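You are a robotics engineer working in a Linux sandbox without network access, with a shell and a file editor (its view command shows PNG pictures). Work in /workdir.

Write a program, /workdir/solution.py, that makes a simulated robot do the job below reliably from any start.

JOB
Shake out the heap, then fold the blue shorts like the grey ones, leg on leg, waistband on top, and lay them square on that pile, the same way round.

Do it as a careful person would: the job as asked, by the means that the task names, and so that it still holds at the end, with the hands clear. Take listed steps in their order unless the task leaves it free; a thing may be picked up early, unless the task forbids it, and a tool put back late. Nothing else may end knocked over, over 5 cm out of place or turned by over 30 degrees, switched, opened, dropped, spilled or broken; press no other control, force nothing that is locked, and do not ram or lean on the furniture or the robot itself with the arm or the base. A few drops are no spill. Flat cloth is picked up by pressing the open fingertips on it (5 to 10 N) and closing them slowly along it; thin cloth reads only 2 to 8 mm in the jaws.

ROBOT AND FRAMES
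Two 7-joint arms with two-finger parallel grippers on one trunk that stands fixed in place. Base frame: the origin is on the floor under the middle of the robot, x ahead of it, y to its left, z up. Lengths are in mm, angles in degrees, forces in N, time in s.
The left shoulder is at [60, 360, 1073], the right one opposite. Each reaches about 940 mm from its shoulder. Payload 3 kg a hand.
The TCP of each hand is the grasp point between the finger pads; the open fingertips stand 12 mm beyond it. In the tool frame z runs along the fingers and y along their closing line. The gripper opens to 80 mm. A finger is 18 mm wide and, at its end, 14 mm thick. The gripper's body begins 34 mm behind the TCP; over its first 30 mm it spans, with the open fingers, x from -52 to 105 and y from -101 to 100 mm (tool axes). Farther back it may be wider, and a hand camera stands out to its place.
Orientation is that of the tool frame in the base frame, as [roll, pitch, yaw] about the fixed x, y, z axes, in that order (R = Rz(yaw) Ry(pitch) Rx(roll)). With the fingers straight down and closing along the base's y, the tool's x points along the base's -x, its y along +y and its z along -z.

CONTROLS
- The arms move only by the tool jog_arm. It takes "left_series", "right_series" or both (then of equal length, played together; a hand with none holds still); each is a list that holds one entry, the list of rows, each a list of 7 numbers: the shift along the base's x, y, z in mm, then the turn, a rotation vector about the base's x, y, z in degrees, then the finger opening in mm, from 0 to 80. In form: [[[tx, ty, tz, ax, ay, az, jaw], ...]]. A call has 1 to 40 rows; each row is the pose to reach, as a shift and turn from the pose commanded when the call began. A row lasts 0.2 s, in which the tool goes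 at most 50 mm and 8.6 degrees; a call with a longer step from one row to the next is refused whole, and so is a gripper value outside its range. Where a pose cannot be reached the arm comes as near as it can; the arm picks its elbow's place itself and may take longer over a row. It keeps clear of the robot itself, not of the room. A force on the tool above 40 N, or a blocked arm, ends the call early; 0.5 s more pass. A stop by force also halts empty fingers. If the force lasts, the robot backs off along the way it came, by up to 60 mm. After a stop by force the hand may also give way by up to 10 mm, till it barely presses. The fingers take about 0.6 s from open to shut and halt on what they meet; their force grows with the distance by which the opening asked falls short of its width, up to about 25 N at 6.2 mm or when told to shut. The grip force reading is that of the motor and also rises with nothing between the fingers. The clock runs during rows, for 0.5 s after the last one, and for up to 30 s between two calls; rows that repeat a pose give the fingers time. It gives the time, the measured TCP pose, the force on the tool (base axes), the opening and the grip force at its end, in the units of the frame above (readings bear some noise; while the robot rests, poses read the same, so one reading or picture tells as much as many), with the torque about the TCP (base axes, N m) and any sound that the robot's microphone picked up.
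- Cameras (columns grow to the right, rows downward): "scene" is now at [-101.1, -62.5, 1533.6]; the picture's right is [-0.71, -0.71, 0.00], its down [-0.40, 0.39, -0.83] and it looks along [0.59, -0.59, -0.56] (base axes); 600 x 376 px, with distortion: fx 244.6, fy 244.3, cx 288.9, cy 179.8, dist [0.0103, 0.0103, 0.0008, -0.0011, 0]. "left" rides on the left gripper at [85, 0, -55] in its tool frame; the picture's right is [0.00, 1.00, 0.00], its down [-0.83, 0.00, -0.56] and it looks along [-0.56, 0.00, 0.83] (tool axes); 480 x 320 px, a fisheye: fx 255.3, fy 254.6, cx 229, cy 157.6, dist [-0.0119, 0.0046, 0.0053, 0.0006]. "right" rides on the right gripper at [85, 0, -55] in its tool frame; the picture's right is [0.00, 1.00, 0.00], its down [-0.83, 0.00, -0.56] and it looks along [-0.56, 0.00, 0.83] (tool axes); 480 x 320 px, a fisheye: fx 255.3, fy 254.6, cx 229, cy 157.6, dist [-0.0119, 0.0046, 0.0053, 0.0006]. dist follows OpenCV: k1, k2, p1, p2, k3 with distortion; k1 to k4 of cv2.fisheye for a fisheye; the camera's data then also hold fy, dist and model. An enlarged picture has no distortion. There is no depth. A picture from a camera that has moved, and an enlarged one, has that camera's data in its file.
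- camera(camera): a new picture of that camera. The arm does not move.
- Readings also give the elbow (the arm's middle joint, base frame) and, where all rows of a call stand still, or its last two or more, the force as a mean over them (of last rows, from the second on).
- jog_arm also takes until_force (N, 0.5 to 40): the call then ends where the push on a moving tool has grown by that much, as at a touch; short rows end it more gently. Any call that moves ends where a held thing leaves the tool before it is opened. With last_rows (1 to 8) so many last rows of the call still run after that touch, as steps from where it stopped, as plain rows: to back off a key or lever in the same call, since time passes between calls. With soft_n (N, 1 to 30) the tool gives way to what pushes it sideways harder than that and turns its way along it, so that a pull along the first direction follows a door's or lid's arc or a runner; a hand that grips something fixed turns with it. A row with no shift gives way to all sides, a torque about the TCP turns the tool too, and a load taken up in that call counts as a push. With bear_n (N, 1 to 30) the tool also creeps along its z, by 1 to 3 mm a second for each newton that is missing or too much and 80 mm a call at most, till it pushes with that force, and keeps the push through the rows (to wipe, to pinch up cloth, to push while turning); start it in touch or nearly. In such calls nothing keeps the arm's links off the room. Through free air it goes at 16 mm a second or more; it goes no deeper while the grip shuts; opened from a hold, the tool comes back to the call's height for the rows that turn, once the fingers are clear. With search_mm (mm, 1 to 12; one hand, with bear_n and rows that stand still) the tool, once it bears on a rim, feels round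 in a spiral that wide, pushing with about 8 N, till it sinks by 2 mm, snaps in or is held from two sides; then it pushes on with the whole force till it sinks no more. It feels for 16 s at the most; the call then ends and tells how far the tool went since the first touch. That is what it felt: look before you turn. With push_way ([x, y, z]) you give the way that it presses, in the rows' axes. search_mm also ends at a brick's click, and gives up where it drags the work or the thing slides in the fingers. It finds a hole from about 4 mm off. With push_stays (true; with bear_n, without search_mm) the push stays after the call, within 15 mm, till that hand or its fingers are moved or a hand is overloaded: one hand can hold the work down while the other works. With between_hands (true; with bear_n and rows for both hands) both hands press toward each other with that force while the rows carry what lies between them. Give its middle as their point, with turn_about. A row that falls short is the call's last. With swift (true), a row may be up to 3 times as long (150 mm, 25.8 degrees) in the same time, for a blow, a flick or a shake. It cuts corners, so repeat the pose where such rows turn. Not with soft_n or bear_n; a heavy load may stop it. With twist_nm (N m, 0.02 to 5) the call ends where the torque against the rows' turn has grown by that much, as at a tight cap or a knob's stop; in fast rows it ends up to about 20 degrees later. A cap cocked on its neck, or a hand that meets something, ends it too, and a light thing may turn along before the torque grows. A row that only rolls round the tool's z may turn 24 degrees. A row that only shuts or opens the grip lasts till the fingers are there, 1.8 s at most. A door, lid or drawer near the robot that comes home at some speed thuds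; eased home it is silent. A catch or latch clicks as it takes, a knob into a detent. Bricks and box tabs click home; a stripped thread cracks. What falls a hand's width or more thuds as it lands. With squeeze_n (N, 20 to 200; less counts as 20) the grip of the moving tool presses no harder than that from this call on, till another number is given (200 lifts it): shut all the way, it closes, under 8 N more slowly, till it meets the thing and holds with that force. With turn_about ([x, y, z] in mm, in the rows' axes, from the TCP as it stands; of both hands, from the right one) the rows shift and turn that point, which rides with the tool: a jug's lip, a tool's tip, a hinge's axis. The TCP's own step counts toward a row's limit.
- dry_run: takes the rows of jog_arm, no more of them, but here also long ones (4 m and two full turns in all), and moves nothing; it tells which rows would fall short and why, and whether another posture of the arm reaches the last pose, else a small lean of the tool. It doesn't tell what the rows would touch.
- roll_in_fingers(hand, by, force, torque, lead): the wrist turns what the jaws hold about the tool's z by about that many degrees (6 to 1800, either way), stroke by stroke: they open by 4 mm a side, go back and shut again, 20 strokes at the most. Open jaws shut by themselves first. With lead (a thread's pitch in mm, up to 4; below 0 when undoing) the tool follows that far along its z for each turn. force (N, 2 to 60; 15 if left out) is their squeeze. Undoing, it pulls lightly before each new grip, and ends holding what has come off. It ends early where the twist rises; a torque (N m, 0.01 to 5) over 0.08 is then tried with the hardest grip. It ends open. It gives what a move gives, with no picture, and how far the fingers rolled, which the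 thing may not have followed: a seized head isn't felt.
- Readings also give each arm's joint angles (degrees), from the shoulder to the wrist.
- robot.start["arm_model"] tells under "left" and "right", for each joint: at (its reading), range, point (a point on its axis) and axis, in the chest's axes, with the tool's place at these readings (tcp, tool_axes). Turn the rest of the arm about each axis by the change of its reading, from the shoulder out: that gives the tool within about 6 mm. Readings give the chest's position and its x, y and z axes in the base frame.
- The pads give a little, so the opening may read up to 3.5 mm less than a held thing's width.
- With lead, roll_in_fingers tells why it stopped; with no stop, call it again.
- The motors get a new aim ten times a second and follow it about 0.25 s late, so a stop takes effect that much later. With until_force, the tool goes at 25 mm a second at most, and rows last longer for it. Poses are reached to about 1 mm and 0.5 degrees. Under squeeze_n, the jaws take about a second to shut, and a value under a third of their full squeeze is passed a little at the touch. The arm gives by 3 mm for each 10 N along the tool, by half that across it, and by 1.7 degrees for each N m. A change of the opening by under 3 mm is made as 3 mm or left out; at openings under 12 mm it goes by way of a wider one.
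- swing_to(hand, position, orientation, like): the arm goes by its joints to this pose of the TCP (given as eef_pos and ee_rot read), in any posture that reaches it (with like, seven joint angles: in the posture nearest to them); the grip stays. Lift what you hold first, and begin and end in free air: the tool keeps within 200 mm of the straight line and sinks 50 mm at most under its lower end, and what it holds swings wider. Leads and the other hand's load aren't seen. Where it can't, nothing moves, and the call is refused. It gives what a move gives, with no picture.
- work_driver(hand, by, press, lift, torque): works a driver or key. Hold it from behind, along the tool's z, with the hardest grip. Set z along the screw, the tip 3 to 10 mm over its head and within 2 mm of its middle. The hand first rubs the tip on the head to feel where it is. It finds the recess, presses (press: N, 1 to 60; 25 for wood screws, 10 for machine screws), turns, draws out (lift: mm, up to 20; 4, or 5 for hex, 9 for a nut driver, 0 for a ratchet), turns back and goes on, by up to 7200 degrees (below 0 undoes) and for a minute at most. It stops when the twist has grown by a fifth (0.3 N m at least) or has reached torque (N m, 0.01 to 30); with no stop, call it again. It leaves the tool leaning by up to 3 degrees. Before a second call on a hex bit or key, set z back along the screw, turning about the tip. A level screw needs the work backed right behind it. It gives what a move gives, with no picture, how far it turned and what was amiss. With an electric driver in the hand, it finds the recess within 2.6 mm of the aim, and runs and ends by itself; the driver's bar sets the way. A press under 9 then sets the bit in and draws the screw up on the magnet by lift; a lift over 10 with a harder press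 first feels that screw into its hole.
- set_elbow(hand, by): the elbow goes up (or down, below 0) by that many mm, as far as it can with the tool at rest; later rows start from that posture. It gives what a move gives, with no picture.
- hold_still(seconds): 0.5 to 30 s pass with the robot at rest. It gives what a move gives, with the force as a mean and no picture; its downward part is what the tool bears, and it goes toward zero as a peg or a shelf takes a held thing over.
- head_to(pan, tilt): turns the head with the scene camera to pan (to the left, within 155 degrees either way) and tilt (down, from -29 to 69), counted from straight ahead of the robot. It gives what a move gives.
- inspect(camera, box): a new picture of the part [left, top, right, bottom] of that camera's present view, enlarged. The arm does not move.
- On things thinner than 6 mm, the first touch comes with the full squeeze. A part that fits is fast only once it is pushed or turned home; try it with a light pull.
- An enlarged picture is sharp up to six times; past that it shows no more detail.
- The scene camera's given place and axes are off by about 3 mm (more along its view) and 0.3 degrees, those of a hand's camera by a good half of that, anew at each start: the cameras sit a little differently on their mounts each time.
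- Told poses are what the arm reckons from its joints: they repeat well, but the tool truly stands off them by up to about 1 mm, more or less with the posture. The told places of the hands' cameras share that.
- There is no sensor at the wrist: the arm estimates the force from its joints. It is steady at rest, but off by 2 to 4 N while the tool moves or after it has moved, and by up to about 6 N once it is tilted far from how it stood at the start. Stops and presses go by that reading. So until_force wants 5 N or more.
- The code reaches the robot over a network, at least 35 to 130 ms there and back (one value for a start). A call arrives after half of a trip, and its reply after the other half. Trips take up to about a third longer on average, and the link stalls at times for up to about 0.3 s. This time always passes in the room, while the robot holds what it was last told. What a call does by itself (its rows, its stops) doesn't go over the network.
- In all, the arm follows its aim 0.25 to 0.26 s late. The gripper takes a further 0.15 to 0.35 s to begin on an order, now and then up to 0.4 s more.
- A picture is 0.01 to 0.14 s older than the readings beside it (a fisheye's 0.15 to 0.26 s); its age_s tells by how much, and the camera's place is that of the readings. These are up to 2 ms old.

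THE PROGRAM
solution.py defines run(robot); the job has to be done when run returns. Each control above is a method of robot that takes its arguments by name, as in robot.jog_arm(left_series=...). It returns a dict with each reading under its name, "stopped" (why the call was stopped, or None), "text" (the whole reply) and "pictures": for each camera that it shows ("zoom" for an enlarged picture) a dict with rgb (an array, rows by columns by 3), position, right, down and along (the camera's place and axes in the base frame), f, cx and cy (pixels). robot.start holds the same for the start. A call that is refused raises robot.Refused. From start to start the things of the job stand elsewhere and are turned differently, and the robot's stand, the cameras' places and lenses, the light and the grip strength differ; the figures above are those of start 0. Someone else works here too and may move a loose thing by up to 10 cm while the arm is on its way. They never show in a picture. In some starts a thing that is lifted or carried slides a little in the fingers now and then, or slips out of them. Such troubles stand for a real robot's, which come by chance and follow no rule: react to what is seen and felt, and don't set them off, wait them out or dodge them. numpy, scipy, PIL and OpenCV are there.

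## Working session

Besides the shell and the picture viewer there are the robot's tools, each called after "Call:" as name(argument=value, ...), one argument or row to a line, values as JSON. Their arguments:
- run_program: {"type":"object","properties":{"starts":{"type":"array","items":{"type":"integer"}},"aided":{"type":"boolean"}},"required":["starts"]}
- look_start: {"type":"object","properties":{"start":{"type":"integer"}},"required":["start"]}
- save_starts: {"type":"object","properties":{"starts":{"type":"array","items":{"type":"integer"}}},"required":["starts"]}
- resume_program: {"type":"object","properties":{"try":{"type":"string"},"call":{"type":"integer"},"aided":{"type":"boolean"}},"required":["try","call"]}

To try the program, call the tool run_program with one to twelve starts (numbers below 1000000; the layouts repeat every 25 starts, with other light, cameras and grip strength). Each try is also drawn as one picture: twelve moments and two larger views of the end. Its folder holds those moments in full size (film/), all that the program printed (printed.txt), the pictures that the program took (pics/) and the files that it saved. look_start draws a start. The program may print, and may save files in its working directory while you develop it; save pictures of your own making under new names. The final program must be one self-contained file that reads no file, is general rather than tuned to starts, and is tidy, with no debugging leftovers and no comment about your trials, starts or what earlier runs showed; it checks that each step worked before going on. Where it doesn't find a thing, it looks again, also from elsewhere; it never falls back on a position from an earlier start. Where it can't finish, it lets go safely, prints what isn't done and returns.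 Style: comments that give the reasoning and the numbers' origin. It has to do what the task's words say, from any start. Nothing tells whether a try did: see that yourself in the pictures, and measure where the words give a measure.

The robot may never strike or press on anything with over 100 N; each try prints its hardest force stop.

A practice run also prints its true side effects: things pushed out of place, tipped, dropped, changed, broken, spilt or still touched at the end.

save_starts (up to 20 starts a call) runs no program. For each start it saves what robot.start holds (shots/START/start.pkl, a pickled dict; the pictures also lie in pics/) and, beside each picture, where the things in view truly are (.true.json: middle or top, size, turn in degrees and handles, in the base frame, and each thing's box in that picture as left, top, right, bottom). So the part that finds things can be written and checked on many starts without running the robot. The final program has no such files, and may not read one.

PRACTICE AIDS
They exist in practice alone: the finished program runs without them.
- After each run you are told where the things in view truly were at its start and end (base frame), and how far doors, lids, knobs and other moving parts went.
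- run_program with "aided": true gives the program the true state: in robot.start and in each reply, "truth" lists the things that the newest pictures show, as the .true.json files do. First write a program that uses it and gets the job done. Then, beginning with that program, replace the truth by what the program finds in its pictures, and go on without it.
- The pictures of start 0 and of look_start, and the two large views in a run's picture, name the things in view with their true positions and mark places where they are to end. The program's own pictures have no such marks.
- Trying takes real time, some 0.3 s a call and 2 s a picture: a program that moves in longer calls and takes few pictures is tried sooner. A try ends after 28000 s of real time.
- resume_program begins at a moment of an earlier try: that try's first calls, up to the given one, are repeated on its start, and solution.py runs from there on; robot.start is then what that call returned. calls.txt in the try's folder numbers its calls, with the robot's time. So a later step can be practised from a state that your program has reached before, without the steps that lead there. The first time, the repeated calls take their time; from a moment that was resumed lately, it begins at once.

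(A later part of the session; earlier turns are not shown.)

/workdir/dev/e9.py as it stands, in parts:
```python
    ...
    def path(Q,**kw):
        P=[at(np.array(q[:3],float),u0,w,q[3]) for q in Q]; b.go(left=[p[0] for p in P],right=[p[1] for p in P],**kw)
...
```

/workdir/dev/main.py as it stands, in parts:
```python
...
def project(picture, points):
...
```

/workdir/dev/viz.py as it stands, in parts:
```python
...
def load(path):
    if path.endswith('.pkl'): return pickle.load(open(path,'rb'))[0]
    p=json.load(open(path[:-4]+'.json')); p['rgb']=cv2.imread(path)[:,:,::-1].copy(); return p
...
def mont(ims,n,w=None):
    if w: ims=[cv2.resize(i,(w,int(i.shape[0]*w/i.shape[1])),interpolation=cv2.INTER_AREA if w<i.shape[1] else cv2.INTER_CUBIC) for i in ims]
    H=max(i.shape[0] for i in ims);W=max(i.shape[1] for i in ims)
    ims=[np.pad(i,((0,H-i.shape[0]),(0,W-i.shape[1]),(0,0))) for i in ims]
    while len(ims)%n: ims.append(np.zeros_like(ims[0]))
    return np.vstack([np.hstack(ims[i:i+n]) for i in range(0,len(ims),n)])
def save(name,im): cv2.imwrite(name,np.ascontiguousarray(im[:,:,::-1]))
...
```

```bash
cd /workdir && grep -h 'PIC.*measureR' runs/029*/log.txt | sed 's/.*measureR//' | cut -c1-150; grep -n 'goal = pile' dev/main25.py dev/main.py; for k in 2 6 7 9; do grep '>> folded shorts\|>> edges\|before pat\|on the pile\|>> pile' runs/025_start$k/log.txt; grep 'PIC.*folded\|PIC.*dragonto' runs/025_start$k/log.txt | tail -3 | cut -c1-170; done; python3 - <<'E'
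import sys,re,pickle; sys.path.insert(0,'/workdir/dev')
from viz import *
ims=[]
for k in [26,27,28,30,32,33,35]:
    fs=sorted(glob.glob(f'runs/029_start{k}/p_*.pkl')); i=[j for j,f in enumerate(fs) if 'measureR' in f][-1]
    p=load(fs[i+1]); uv=project(p,np.array([[430,110,745],[830,110,800],[830,-340,800],[430,-340,745]]))
    a,b=np.maximum(uv.min(0),0).astype(int),uv.max(0).astype(int); im=p['rgb'][a[1]:b[1],a[0]:b[0]]
    ims.append(cv2.resize(im,(620,int(620*im.shape[0]/im.shape[1])),interpolation=cv2.INTER_CUBIC))
save('v1.png',mont(ims,3))
E
```

```text
 ([[749, -200, 757], [727, -219, 753], [760, -110, 782], [761, -97, 752]], 'neck', [684.0, 31.0, 763.0], 'open', 0.29, 'top', 795.0)
 ([[770, -229, 757], [739, -244, 751], [773, -128, 782], [774, -115, 751]], 'neck', [700.0, 16.0, 763.0], 'open', 0.3, 'top', 795.0)
 ([[750, -171, 747], [736, -220, 760], [763, -109, 753], [742, -80, 753]], 'neck', [681.0, 44.0, 763.0], 'open', 0.31, 'top', 783.0)
 ([[761, -184, 758], [731, -206, 762], [752, -113, 760], [736, -87, 753]], 'neck', [678.0, 37.0, 764.0], 'open', 0.29, 'top', 780.0)
 ([[780, -213, 757], [735, -228, 756], [766, -132, 761], [751, -105, 753]], 'neck', [697.0, 21.0, 763.0], 'open', 0.29, 'top', 780.0)
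 ([[759, -254, 760], [719, -196, 752], [757, -112, 775], [745, -90, 747]], 'neck', [684.0, 44.0, 767.0], 'open', 0.3, 'top', 788.0)
 ([[741, -211, 764], [725, -257, 757], [766, -102, 789], [759, -97, 749]], 'neck', [693.0, 53.0, 762.0], 'open', 0.31, 'top', 789.0)
 ([[758, -204, 754], [696, -227, 747], [761, -95, 784], [760, -90, 754]], 'neck', [697.0, 62.0, 756.0], 'open', 0.3, 'top', 784.0)
 ([[755, -202, 756], [740, -239, 752], [763, -105, 782], [750, -94, 749]], 'neck', [689.0, 56.0, 763.0], 'open', 0.31, 'top', 785.0)
 ([[750, -217, 748], [742, -253, 747], [769, -112, 782], [756, -102, 748]], 'neck', [694.0, 50.0, 763.0], 'open', 0.31, 'top', 786.0)
 ([[749, -180, 760], [518, -80, 794], [760, -138, 762], [749, -90, 754]], 'neck', [708.0, 30.0, 766.0], 'open', 0.3, 'top', 798.0)
dev/main25.py:680:    goal = pile[:2] + (grip + [-9, -5]) @ axes(pile[2])
dev/main.py:709:    goal = pile[:2] + (grip + [-9, -5]) @ axes(pile[2])
>> pile at [ 627.  -786.     7.9], contrast 0.65
>> folded shorts at [ 659.6 -105.1   28.3]
>> edges out by [8. 2. 8. 2.] mm (near, right, far, left), 0 cm2 bare
>> before patting: off by [ 1.  -6.8 -1.9], edges out by [ 5.  6. 10. -2.]
>> on the pile: off by [ 0.8 -7.2 -1. ], edges out by [ 7.  6.  9. -5.]
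>> edges out by [ 7.  6.  9. -5.] mm (near, right, far, left), 0 cm2 bare
104   PIC 16 dragontopileR ([[790, -187, 758], [760, -199, 747], [803, -93, 766], [778, -76, 746]], 'neck', [726.0, 64.0, 764.0], 'open', 0.3, 'top', 781.0)
114   PIC 17 dragontopileR ([[731, -904, 790], [714, -904, 779], [763, -835, 791], [761, -803, 781]], 'neck', [752.0, -658.0, 793.0], 'open', 0.29, 'top', 818.0)
126   PIC 18 dragontopileR ([[731, -904, 790], [714, -904, 779], [763, -834, 792], [761, -803, 781]], 'neck', [750.0, -657.0, 795.0], 'open', 0.3, 'top', 805.0)
>> pile at [ 603.9 -778.3   14.1], contrast 0.64
>> folded shorts at [ 662.5 -114.6   28.8]
>> edges out by [ 7. 11.  7. 11.] mm (near, right, far, left), 0 cm2 bare
>> before patting: off by [-5.9  1.4  2.6], edges out by [13.  6. -1.  8.]
>> on the pile: off by [-7.4 -3.6  4.6], edges out by [16.  9. -3.  5.]
>> edges out by [16.  9. -3.  5.] mm (near, right, far, left), 0 cm2 bare
104   PIC 16 dragontopileR ([[792, -223, 755], [666, -210, 747], [786, -88, 780], [792, -87, 754]], 'neck', [726.0, 62.0, 756.0], 'open', 0.3, 'top', 789.0)
113   PIC 17 dragontopileR ([[709, -904, 786], [680, -828, 778], [726, -782, 806], [738, -783, 787]], 'neck', [698.0, -619.0, 789.0], 'open', 0.3, 'top', 814.0)
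125   PIC 18 dragontopileR ([[710, -904, 786], [680, -828, 778], [726, -782, 806], [738, -783, 787]], 'neck', [697.0, -619.0, 789.0], 'open', 0.31, 'top', 813.0)
>> pile at [ 689.3 -688.1   12.6], contrast 0.61
>> folded shorts at [ 658.5 -100.7   29.8]
>> edges out by [6. 1. 6. 1.] mm (near, right, far, left), 0 cm2 bare
>> before patting: off by [ 9.6 -4.5 -2.5], edges out by [-4.  6. 16. -4.]
>> on the pile: off by [ 6.9 -5.6 -3.2], edges out by [-1.  6. 16. -4.]
>> edges out by [-1.  6. 16. -4.] mm (near, right, far, left), 5 cm2 bare
106   PIC 17 dragontopileR ([[781, -187, 757], [679, -203, 746], [786, -88, 776], [777, -81, 746]], 'neck', [723.0, 68.0, 760.0], 'open', 0.28, 'top', 787.0)
117   PIC 18 dragontopileR ([[796, -810, 785], [722, -687, 778], [815, -753, 797], [817, -731, 775]], 'neck', [823.0, -577.0, 775.0], 'open', 0.29, 'top', 820.0)
129   PIC 19 dragontopileR ([[797, -811, 785], [722, -687, 778], [816, -752, 797], [818, -732, 774]], 'neck', [823.0, -576.0, 775.0], 'open', 0.29, 'top', 812.0)
>> pile at [ 606.6 -804.5   12.6], contrast 0.63
>> folded shorts at [ 654.2 -109.2   30. ]
>> edges out by [-4. -5. -4. -5.] mm (near, right, far, left), 0 cm2 bare
>> before patting: off by [11.4  6.3 -2.1], edges out by [-10. -10.  -0.   3.]
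>> on the pile: off by [2.5 7.9 2.1], edges out by [ -9. -11.  -0.   5.]
>> edges out by [ -9. -11.  -0.   5.] mm (near, right, far, left), 0 cm2 bare
124   PIC 21 dragontopileR ([[776, -158, 746], [704, -170, 747], [789, -97, 769], [777, -77, 761]], 'neck', [706.0, 51.0, 757.0], 'open', 0.27, 'top', 799.0)
133   PIC 22 dragontopileR ([[732, -875, 785], [725, -887, 777], [739, -834, 805], [738, -802, 794]], 'neck', [707.0, -661.0, 789.0], 'open', 0.27, 'top', 831.0)
145   PIC 23 dragontopileR ([[732, -875, 785], [726, -887, 777], [740, -833, 804], [738, -803, 794]], 'neck', [707.0, -661.0, 789.0], 'open', 0.28, 'top', 823.0)
```

View /workdir/v1.png

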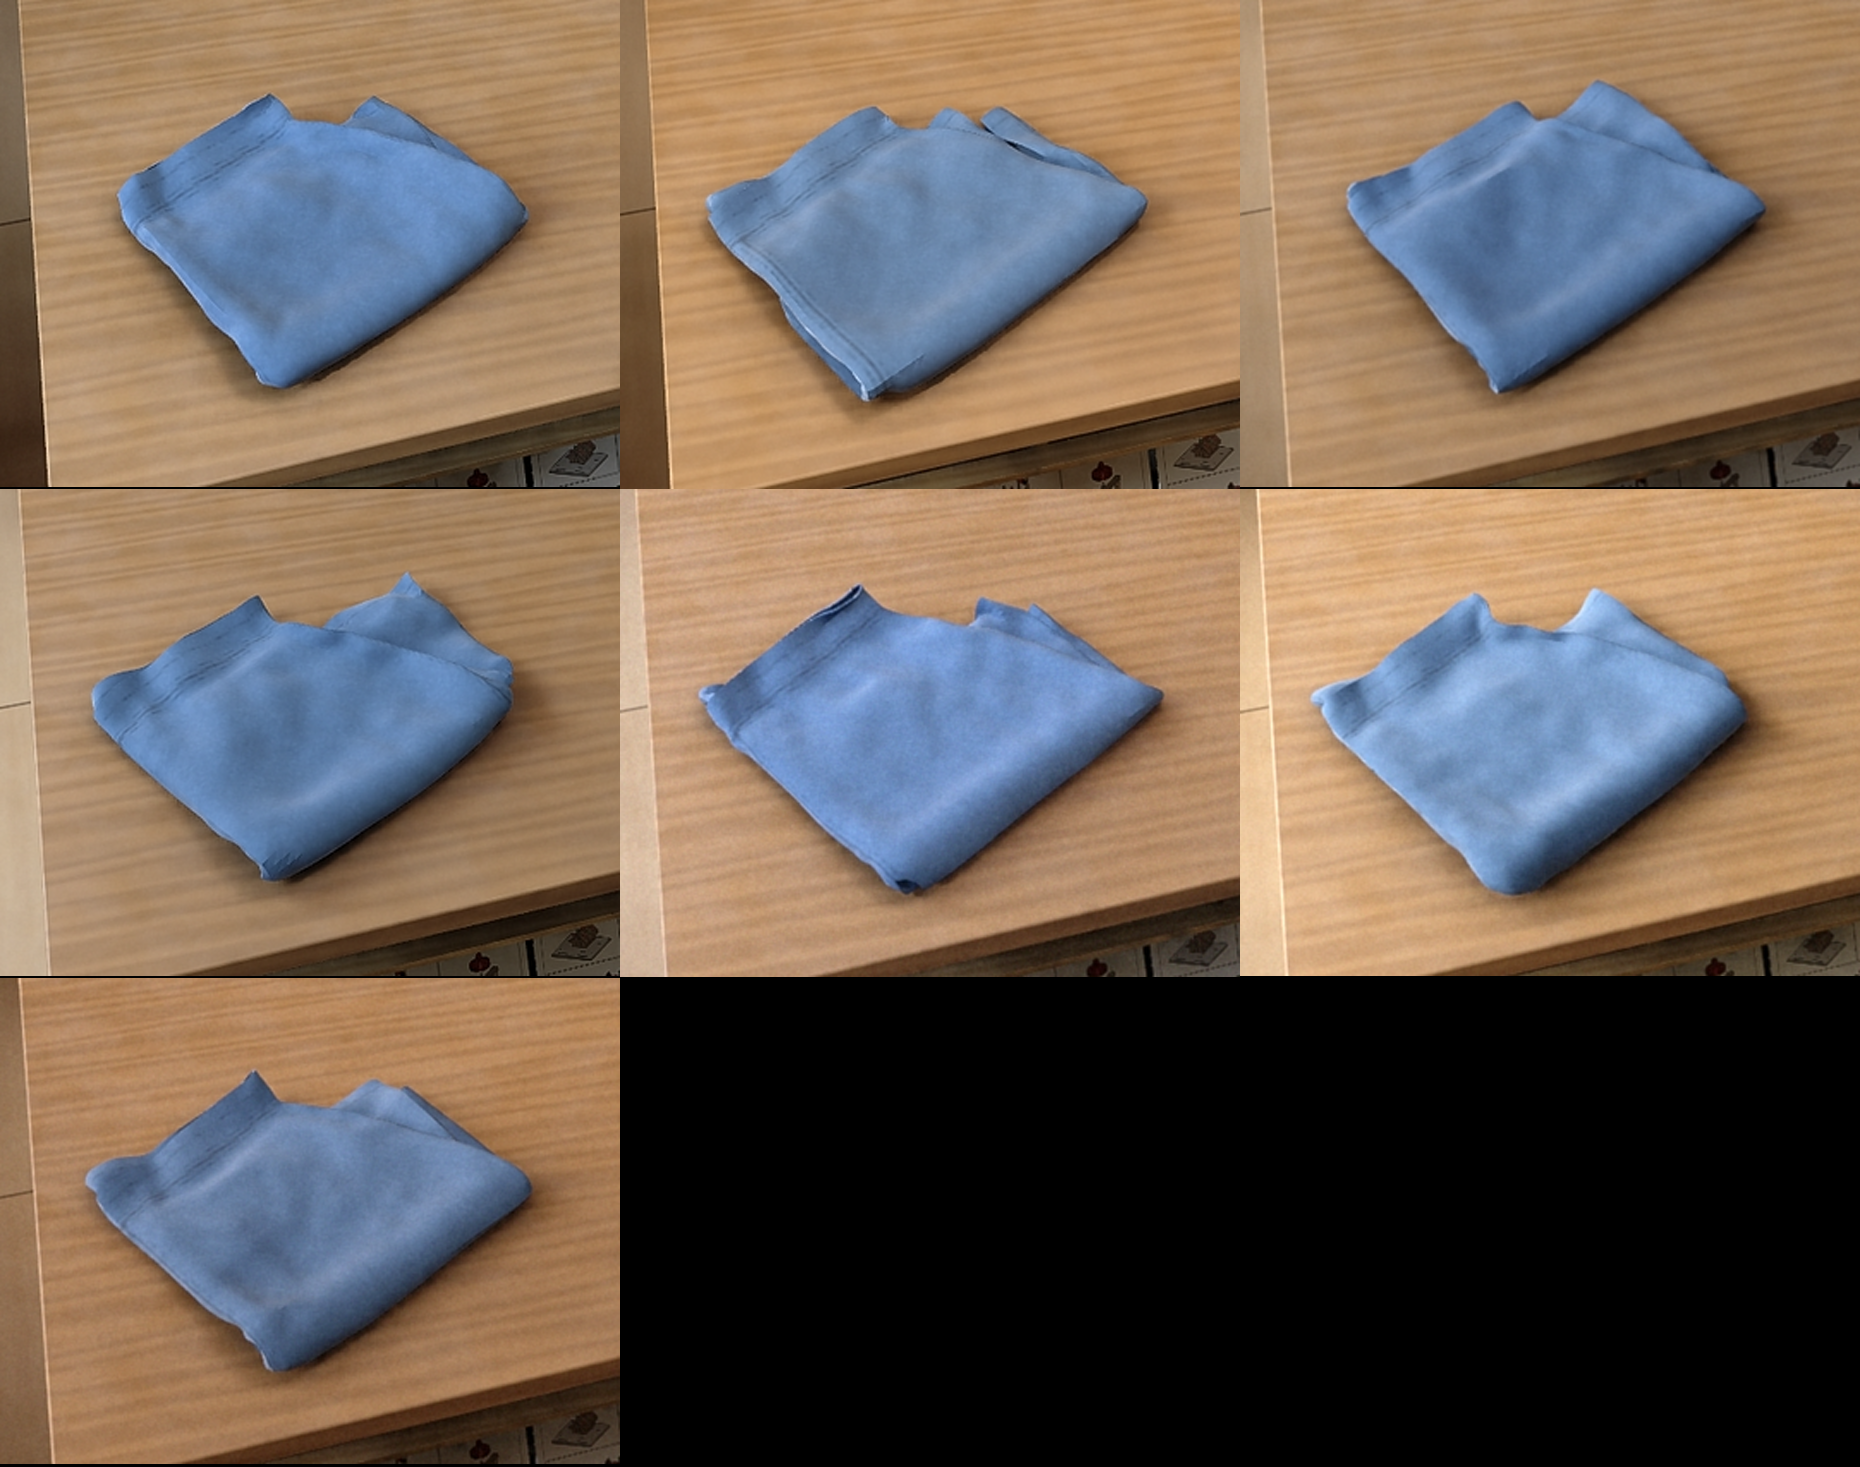

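```bash
cd /workdir; wc -l dev/main.py; sed -n 1,420p dev/main.py
```

```text
759 dev/main.py
"""Shake out the blue shorts, fold them like the grey ones and lay them on that pile."""
import cv2
import numpy as np
from scipy import ndimage as ndi
from scipy.interpolate import CubicHermiteSpline
from scipy.optimize import minimize
from scipy.spatial import cKDTree
from scipy.spatial.transform import Rotation as Rot, Slerp

LEFT, RIGHT = HANDS = ('left', 'right')
SHOULDER = {LEFT: np.array([60, 360, 1073.]), RIGHT: np.array([60, -360, 1073.])}
OUTWARD = {LEFT: 1, RIGHT: -1}
PARK = {LEFT: [480, 280, 1000, -90, 0, 0], RIGHT: [480, -600, 1000, 90, 0, 0]}
WRIST_NEAR, WRIST_FAR = 262, 694

TABLE = 745.
TABLE_X, TABLE_Y = (405, 1185), (-1075, 100)
PILE_TOP = TABLE + 32
OUTLINE = np.array([(-131, 140), (131, 140), (131, -44), (69, -65), (66, -140), (-95, -140), (-131, -122)], float)

SEAM_DROP = 78
TILT = 12
SKEW = 0
LAY = 0
BITE, SLIDE, OPENING, TIP = 28, 20, 50, 12
FOLD_HEADING = 30
ATTEMPTS = 5


class Trouble(Exception):
    """A step did not work; the text says how that showed."""


# ---------------------------------------------------------------- geometry

def unit(v):
    return np.asarray(v, float) / np.linalg.norm(v)


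def bearing(v):
    return float(np.degrees(np.arctan2(v[1], v[0])))


def along(angle):
    return np.array([np.cos(np.radians(angle)), np.sin(np.radians(angle))])


def axes(angle):
    return np.array([along(angle), along(angle + 90)])


def wrap(angle, period=360.):
    return (angle + period / 2) % period - period / 2


def frame(angles):
    a = np.atleast_2d(angles).astype(float)
    return (Rot.from_euler('z', a[:, :1], degrees=True) * Rot.from_euler('y', 180, degrees=True)
            * Rot.from_euler('XY', a[:, 1:] * [1, -1], degrees=True))


def wrist_distance(hand, place, fingers):
    centre = place - 207 * fingers - SHOULDER[hand]
    ahead = (centre * fingers).sum(-1)
    return np.hypot(ahead, np.linalg.norm(centre - ahead[..., None] * fingers, axis=-1) - 88)


def reachable_turns(hand, poses):
    turns, places = frame(poses[:, 3:]), poses[:, :3]
    fingers = turns.apply([0, 0, 1])
    out = (places - SHOULDER[hand]) * [1, 1, 0]
    axis = np.cross(out / np.linalg.norm(out, axis=1)[:, None], [0, 0, 1])
    way = np.where(wrist_distance(hand, places, fingers) < WRIST_NEAR, -1, 1)
    lean = (way[:, None] * np.radians(np.arange(0, 70, .25)))[..., None]
    leaned = (fingers[:, None] * np.cos(lean) + np.cross(axis, fingers)[:, None] * np.sin(lean)
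              + (axis * (axis * fingers).sum(1)[:, None])[:, None] * (1 - np.cos(lean)))
    reach = wrist_distance(hand, places[:, None], leaned)
    lack = np.maximum(reach - WRIST_FAR, WRIST_NEAR - reach).clip(0) + 25 * abs(lean[..., 0]) * (reach > WRIST_FAR)
    return Rot.from_rotvec(axis * lean[np.arange(len(poses)), lack.argmin(1)]) * turns


def side_lean(hand, spot, yaw, tip, least=0):
    place = np.array([*spot, TABLE + 14])
    sides = np.arange(least, 22.) if least or along(yaw) @ (place - SHOULDER[hand])[:2] > 0 else -np.arange(38.)
    fingers = frame(np.c_[np.full_like(sides, yaw), np.full_like(sides, tip), sides]).apply([0, 0, 1])
    reach = wrist_distance(hand, place, fingers)
    if reach.min() > WRIST_FAR + 12:
        raise Trouble(f'the cloth at {np.round(spot)} is out of the {hand} hand\'s reach')
    return sides[np.maximum(reach, WRIST_FAR - 2).argmin()]


# ---------------------------------------------------------------- arms

class Arms:
    def __init__(self, robot):
        self.robot, self.state = robot, robot.start
        self.jaw = {h: 0. if self.width(h) < 15 else min(80., round(self.width(h))) for h in HANDS}
        self.angles = {h: np.array([wrap(bearing(-self.turn(h).apply([1, 0, 0])) + 45 * OUTWARD[h])
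                                    - 45 * OUTWARD[h], 0, 0]) for h in HANDS}

    def place(self, hand):
        return np.array(self.state[hand + '_eef_pos'], float)

    def turn(self, hand):
        return Rot.from_euler('xyz', self.state[hand + '_ee_rot'], degrees=True)

    def width(self, hand):
        return self.state[hand + '_width']

    def holds(self, hand):
        return self.jaw[hand] == 0 and self.width(hand) > .8

    def span(self):
        return float(np.linalg.norm(self.place(LEFT) - self.place(RIGHT)))

    def check_hold(self, hands):
        for hand in hands:
            if not self.holds(hand):
                raise Trouble(f'the {hand} hand has lost the cloth')

    def play(self, tracks, **options):
        series = {}
        for hand, (places, turns, jaws) in tracks.items():
            rows = np.c_[places - self.place(hand), (turns * self.turn(hand).inv()).as_rotvec(degrees=True), jaws]
            series[hand + '_series'] = [rows.tolist()]
            self.jaw[hand] = jaws[-1]
        self.state = self.robot.jog_arm(**series, **options)
        return self.state['stopped']

    def shift(self, offsets, jaws=None, **options):
        return self.play({h: (self.place(h) + np.array(o, float), Rot.concatenate([self.turn(h)] * len(o)),
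                              np.full(len(o), self.jaw[h]) if jaws is None else np.array(jaws, float))
                          for h, o in offsets.items()}, **options)

    def go(self, ways, speed=45., jaw=None, **options):
        fine = {}
        for hand, way in ways.items():
            knots = [np.r_[self.place(hand), self.angles[hand]]]
            for point in [way] if np.isscalar(way[0]) else way:
                knots.append(np.r_[point, knots[-1][len(point):]])
            t = np.linspace(0, len(knots) - 1, 20 * len(knots) - 19)
            poses = np.stack([np.interp(t, np.arange(len(knots)), c) for c in np.transpose(knots)], 1)
            turns = reachable_turns(hand, poses)
            start_error = (self.turn(hand) * turns[0].inv()).as_rotvec()
            fine[hand] = poses, Rot.from_rotvec(np.outer((1 - t).clip(0), start_error)) * turns
        needs = [np.maximum(np.linalg.norm(np.diff(poses[:, :3], axis=0), axis=1) / speed,
                            np.degrees((turns[1:] * turns[:-1].inv()).magnitude()) / 8.2)
                 for poses, turns in fine.values()]
        clock = np.r_[0, np.cumsum(np.max(needs, 0) + 1e-6)]
        count = int(np.ceil(clock[-1]))
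        steps = np.r_[.35, .7, np.ones(count - 2), .7, .35] if count > 2 else np.ones(count)
        times = np.minimum(np.cumsum(steps) / steps.sum() * clock[-1], clock[-1])
        for first in range(0, len(times), 39):
            part = times[max(first - 1, 0):first + 39]
            poses = {h: np.stack([np.interp(part, clock, c) for c in fine[h][0].T], 1) for h in fine}
            stopped = self.play({h: (poses[h][:, :3], Slerp(clock, fine[h][1])(part),
                                     np.full(len(part), float(self.jaw[h] if jaw is None else jaw))) for h in fine}, **options)
            for hand in fine:
                self.angles[hand] = poses[hand][-1, 3:]
            if stopped:
                raise Trouble(stopped[:90])
            for hand in fine:
                if np.linalg.norm(poses[hand][-1, :3] - self.place(hand)) > 15:
                    raise Trouble(f'the {hand} arm fell short of {poses[hand][-1].round()}')

    def both(self, points, middle=None, span=None, speed=45.):
        middle = (self.place(LEFT)[1] + self.place(RIGHT)[1]) / 2 if middle is None else middle
        span = self.span() if span is None else span
        self.go({h: [[x, middle + OUTWARD[h] * span / 2, TABLE + z] for x, z in points] for h in HANDS}, speed)
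        self.check_hold(HANDS)

    def park(self, hands=HANDS):
        self.go({h: [[*self.place(h)[:2], max(self.place(h)[2], TABLE + 130)], PARK[h]] for h in hands}, jaw=80)

    def reset(self, hand):
        rise = np.clip(TABLE + 150 - self.place(hand)[2], 0, 150)
        self.shift({hand: np.outer(np.arange(1, 5) / 4, [0, 0, rise])})
        self.state = self.robot.swing_to(hand=hand, position=[500, -90 + 330 * OUTWARD[hand], TABLE + 450],
                                         orientation=[180, 0, 180], like=self.robot.start[hand + '_joint angles'])
        self.angles[hand] = np.zeros(3)

    def fingertip_height(self, hand):
        half = self.width(hand) / 2 + 14
        corners = self.turn(hand).apply([[x, y, 12] for x in (-9, 9) for y in (-half, half)])
        return self.place(hand)[2] + corners[:, 2].min() - TABLE

    def pinch(self, hand, press, slide):
        opening = self.jaw[hand]
        closed = np.array([0, 1, 1, 1] if slide is None else [0, .2, .4, .6, .8, 1, 1, 1])
        rows, jaws = np.outer(closed, [0, 0, 0] if slide is None else [*slide, -2]), opening * (1 - closed)
        for _ in range(3):
            self.shift({hand: [[0, 0, -4 * i] for i in range(1, 17)]}, until_force=5)
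            touch = self.place(hand)[2]
            if slide is not None or self.fingertip_height(hand) < 1.2 and not self.angles[hand][1]:
                relief = .6 + .3 * max(self.state[hand + '_contact_force'][2], 0)
                stopped = self.shift({hand: rows + [0, 0, relief]}, jaws, squeeze_n=30)
            else:
                stopped = self.shift({hand: rows}, jaws, squeeze_n=30, bear_n=press, push_way=[0, 0, -1])
            if not stopped:
                break
            if self.width(hand) < 25:
                self.shift({hand: [[0, 0, 1]] * 2}, [0, 0], squeeze_n=30)
                break
            self.shift({hand: [[0, 0, max(2, touch + 10 - self.place(hand)[2])]]}, [opening])
        return self.holds(hand)

    def take(self, grips, opening, press, ground=TABLE, slide=None):
        """grips[hand] = (spot, yaw, tip, least side lean)"""
        ways = {}
        for hand, (spot, yaw, tip, least) in grips.items():
            angles = [yaw, tip, side_lean(hand, spot, yaw, tip, least)]
            ways[hand] = [[*self.place(hand)[:2], max(self.place(hand)[2], ground + 100)],
                          [*spot, ground + 110, *angles], [*spot, ground + 36, *angles]]
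        self.go(ways, jaw=opening)
        return [hand for hand in grips if not self.pinch(hand, press, slide)]

    def release(self, hands, opening=80, away=(0, 0, 100)):
        self.shift({h: [[0, 0, 0]] for h in hands}, [opening])
        self.go({h: self.place(h) + away for h in hands})

    def shake(self, hands, way=(.5, 0, .85)):
        self.go({h: self.place(h) + np.multiply(way, 40) for h in hands})
        offsets = [np.multiply(way, a) for a in (0, -80, -80, 0, 0, -80, -80, -40, -40)]
        self.shift({h: offsets for h in hands}, swift=True)
        self.check_hold(hands)

    def tighten(self, most, ease):
        self.shift({h: [[0, OUTWARD[h] * 5 * i, 0] for i in range(1, most // 10 + 1)] for h in HANDS}, until_force=6)
        taut = self.span()
        self.check_hold(HANDS)
        self.shift({h: [[0, -OUTWARD[h] * ease, 0]] for h in HANDS})
        return taut

    def hold_up(self, x, middle, height, span):
        gap = (self.place(LEFT) - self.place(RIGHT))[:2]
        span = min(span, np.linalg.norm(gap) - 10)
        self.go({h: [[*(self.place(h)[:2] - OUTWARD[h] * .03 * gap), max(self.place(h)[2], TABLE + 130)],
                     [x, middle + OUTWARD[h] * span / 2, TABLE + height,
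                      self.angles[h][0] + wrap(90 - bearing(gap)), 0, max(self.angles[h][2], 0)]] for h in HANDS})
        self.check_hold(HANDS)


# ---------------------------------------------------------------- eyes

def project(picture, points):
    offset = np.asarray(points, float) - picture['position']
    x, y, z = (offset @ np.array(picture[k]) for k in ('right', 'down', 'along'))
    k = picture.get('dist')
    if picture.get('model') == 'fisheye':
        radius = np.hypot(x, y) + 1e-9
        angle = np.arctan2(radius, z)
        scale = angle * np.polyval([*k[::-1], 1], angle ** 2) / radius
        u, v = x * scale, y * scale
    else:
        u, v = x / np.maximum(z, 1e-3), y / np.maximum(z, 1e-3)
        if k is not None and len(k) == 5:
            r2 = u * u + v * v
            gain = np.polyval([k[4], k[1], k[0], 1], r2)
            u, v = (u * gain + 2 * k[2] * u * v + k[3] * (r2 + 2 * u * u),
                    v * gain + k[2] * (r2 + 2 * v * v) + 2 * k[3] * u * v)
    return np.stack([picture['f'] * u + picture['cx'], picture.get('fy', picture['f']) * v + picture['cy']], -1)


def blueness(picture, points):
    pixels = np.clip(project(picture, points), -1e4, 1e4).astype(np.float32)
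    rgb = cv2.GaussianBlur(picture['rgb'].astype(np.float32), (0, 0), .8) + 3
    return cv2.remap(np.log(rgb[..., 2] / rgb[..., 0]), pixels[..., 0], pixels[..., 1], cv2.INTER_LINEAR,
                     borderValue=np.nan)


def plane(xs, ys, z, step=2.):
    x, y = np.meshgrid(np.arange(*xs, step), np.arange(*ys, step), indexing='ij')
    return np.stack([x, y, np.full_like(x, z)], -1)


def largest(mask):
    labels, count = ndi.label(ndi.binary_opening(mask))
    if not count:
        return labels > 0
    return ndi.binary_fill_holes(labels == 1 + np.bincount(labels.ravel())[1:].argmax())


def tip_of(points, way, inset):
    reach = points @ way
    tip = points[reach > reach.max() - 6].mean(0)
    inward = unit(points[np.linalg.norm(points - tip, axis=1) < 60].mean(0) - tip)
    return tip + inset * inward, bearing(-inward)


def far_corners(points):
    heading = 0.
    for depth in 120, 70, 70:
        ahead = points @ along(heading)
        far = points[ahead > ahead.max() - depth]
        left, right = (far[(far @ along(heading + turn)).argmax()] for turn in (35, -35))
        heading = np.clip(wrap(bearing(left - right) - 90), -35, 35)
    return left, right


def outline_contrast(score, corner, step, pose):
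    edges = np.roll(OUTLINE, -1, 0) - OUTLINE
    total = 0.
    for start, edge in zip(OUTLINE, edges):
        normal = unit([edge[1], -edge[0]])
        line = start + np.arange(2, np.linalg.norm(edge), 4)[:, None] * unit(edge)
        for depth in np.arange(-11, 12, 2):
            cells = ((line + depth * normal) @ axes(pose[2]) + pose[:2] - corner) / step
            total += np.sign(depth) * ndi.map_coordinates(score, cells.T, order=1).sum()
    return total / (6 * np.linalg.norm(edges, axis=1).sum() / 4)


def fit_outline(score, grid, headings):
    """Pose (x, y, heading) of the folded outline in a map that is 1 on the garment and 0 beside it."""
    corner, step = grid[0, 0, :2], grid[1, 0, 0] - grid[0, 0, 0]
    coarse, best = score[::2, ::2].astype(np.float32), (-np.inf,)
    half = int(215 / step / 2)
    for heading in headings:
        shape = np.zeros((2 * half + 1,) * 2, np.uint8)
        cv2.fillPoly(shape, [np.round((OUTLINE @ axes(heading))[:, ::-1] / step / 2 + half).astype(np.int32)], 1)
        rim = ndi.binary_dilation(shape, iterations=5) & ~shape.astype(bool)
        match = cv2.filter2D(coarse, -1, shape / shape.sum() - rim / rim.sum(), borderType=cv2.BORDER_CONSTANT)
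        cell = np.unravel_index(match.argmax(), match.shape)
        best = max(best, (match[cell], *(corner + 2 * step * np.array(cell)), heading))
    start = np.array(best[1:])
    fine = minimize(lambda pose: -outline_contrast(score, corner, step, pose), start, method='Nelder-Mead',
                    options=dict(initial_simplex=np.vstack([start, start + np.diag([5, 5, 2])]), xatol=.2, fatol=1e-3))
    return fine.x, -fine.fun


class Eyes:
    def __init__(self, robot, arms):
        self.robot, self.arms = robot, arms
        self.scene = robot.start['pictures'].get('scene')
        self.grey = {}

    def turn_head(self, pan, tilt=42):
        self.arms.state = self.robot.head_to(pan=pan, tilt=tilt)
        self.scene = self.robot.camera(camera='scene')['pictures']['scene']
        if 'scene' not in self.grey:
            colour = blueness(self.scene, plane(TABLE_X, TABLE_Y, TABLE, 4))
            wood = np.nanpercentile(colour, 30)
            self.grey['scene'] = np.median(colour[(colour > wood + .45) & (colour < wood + .9)])

    def zoom(self, points):
        pixels = project(self.scene, points.reshape(-1, 3))
        box = np.clip([pixels.min(0), pixels.max(0)], 0, self.scene['rgb'].shape[1::-1])
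        return self.robot.inspect(camera='scene', box=box.astype(int).ravel().tolist())['pictures']['zoom']

    def blue(self, grid):
        mask = largest(blueness(self.zoom(grid), grid) > self.grey['scene'] + .22)
        if mask.sum() < 500:
            raise Trouble('the blue shorts are not in view')
        return mask

    def on_table(self, height=3, xs=(TABLE_X[0] + 2, 1000), ys=(-650, 160)):
        grid = plane(xs, ys, TABLE + height)
        return grid[self.blue(grid)][:, :2]

    def hanging(self, top, across, half_width, settle):
        """Outline of cloth that hangs from the point top: rows of (offset along across, drop)."""
        self.arms.state = self.robot.hold_still(seconds=settle)
        drop, offset = np.meshgrid(np.arange(0, top[2] - TABLE + 60, 3), np.arange(-half_width, half_width, 3.),
                                   indexing='ij')
        mask = self.blue(top + offset[..., None] * [*across, 0] - drop[..., None] * [0, 0, 1])
        return np.c_[offset[mask], drop[mask]]

    def from_above(self, spot, height):
        yaw = bearing(spot - SHOULDER[RIGHT][:2]) + 180
        camera = frame([yaw, 0, -24]).apply([85, 0, -55])[0]
        lifted = [*self.arms.place(RIGHT)[:2], max(self.arms.place(RIGHT)[2], TABLE + 150)]
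        self.arms.go({RIGHT: [lifted, [*(np.r_[spot, TABLE + 440] - camera), yaw, 0, -24]]}, jaw=80)
        picture = self.robot.camera(camera=RIGHT)['pictures'][RIGHT]
        grid = plane((max(spot[0] - 300, TABLE_X[0] - 20), spot[0] + 300), (spot[1] - 330, spot[1] + 330), height)
        return grid, blueness(picture, grid)

    def pile(self):
        for spot in np.array([[620., -740], [620, -450], [800, -700]]):
            for _ in range(3):
                grid, colour = self.from_above(spot, PILE_TOP)
                wood = np.nanpercentile(colour, 30)
                colour = np.nan_to_num(colour, nan=wood) - wood
                score = np.clip(colour / .55, 0, 1) * (ndi.uniform_filter(colour > 1.05, 25, float) < .8)
                pose, contrast = fit_outline(score, grid, range(-180, 180, 4))
                if contrast < .3:
                    break
                if np.linalg.norm(pose[:2] - spot) < 60:
                    self.grey[RIGHT] = wood + np.median(colour[np.linalg.norm(grid[..., :2] - pose[:2], axis=-1) < 90])
                    print(f'pile at {pose.round(1)}, contrast {contrast:.2f}')
                    return pose
                spot = pose[:2]
        raise Trouble('the grey pile is not to be seen')

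    def blue_from_above(self, spot, height):
        grid, colour = self.from_above(np.array(spot, float), height)
        mask = largest(colour > self.grey.get(RIGHT, np.nanpercentile(colour, 30) + .65) + .22)
        if mask.sum() < 500:
            raise Trouble('the blue shorts are not in view')
        return grid, mask

    def search(self):
        try:
            spots = [self.on_table(25, (TABLE_X[0] + 2, 1100), (-700, 160)).mean(0)]
        except Trouble:
            spots = []
        for spot in spots + [(620, -760), (620, -300)]:
            try:
                return self.blue_from_above(spot, TABLE + 25)
            except Trouble:
                continue
        raise Trouble('the blue shorts are nowhere on the table')

    def folded(self, expected, height):
        grid, mask = self.blue_from_above(expected[:2], height)
        pose, _ = fit_outline(mask.astype(float), grid, expected[2] + np.arange(-32, 33, 4))
        return pose, grid[mask][:, :2]


# ---------------------------------------------------------------- shaking out

def take_tip(arms, eyes, hand, way):
```

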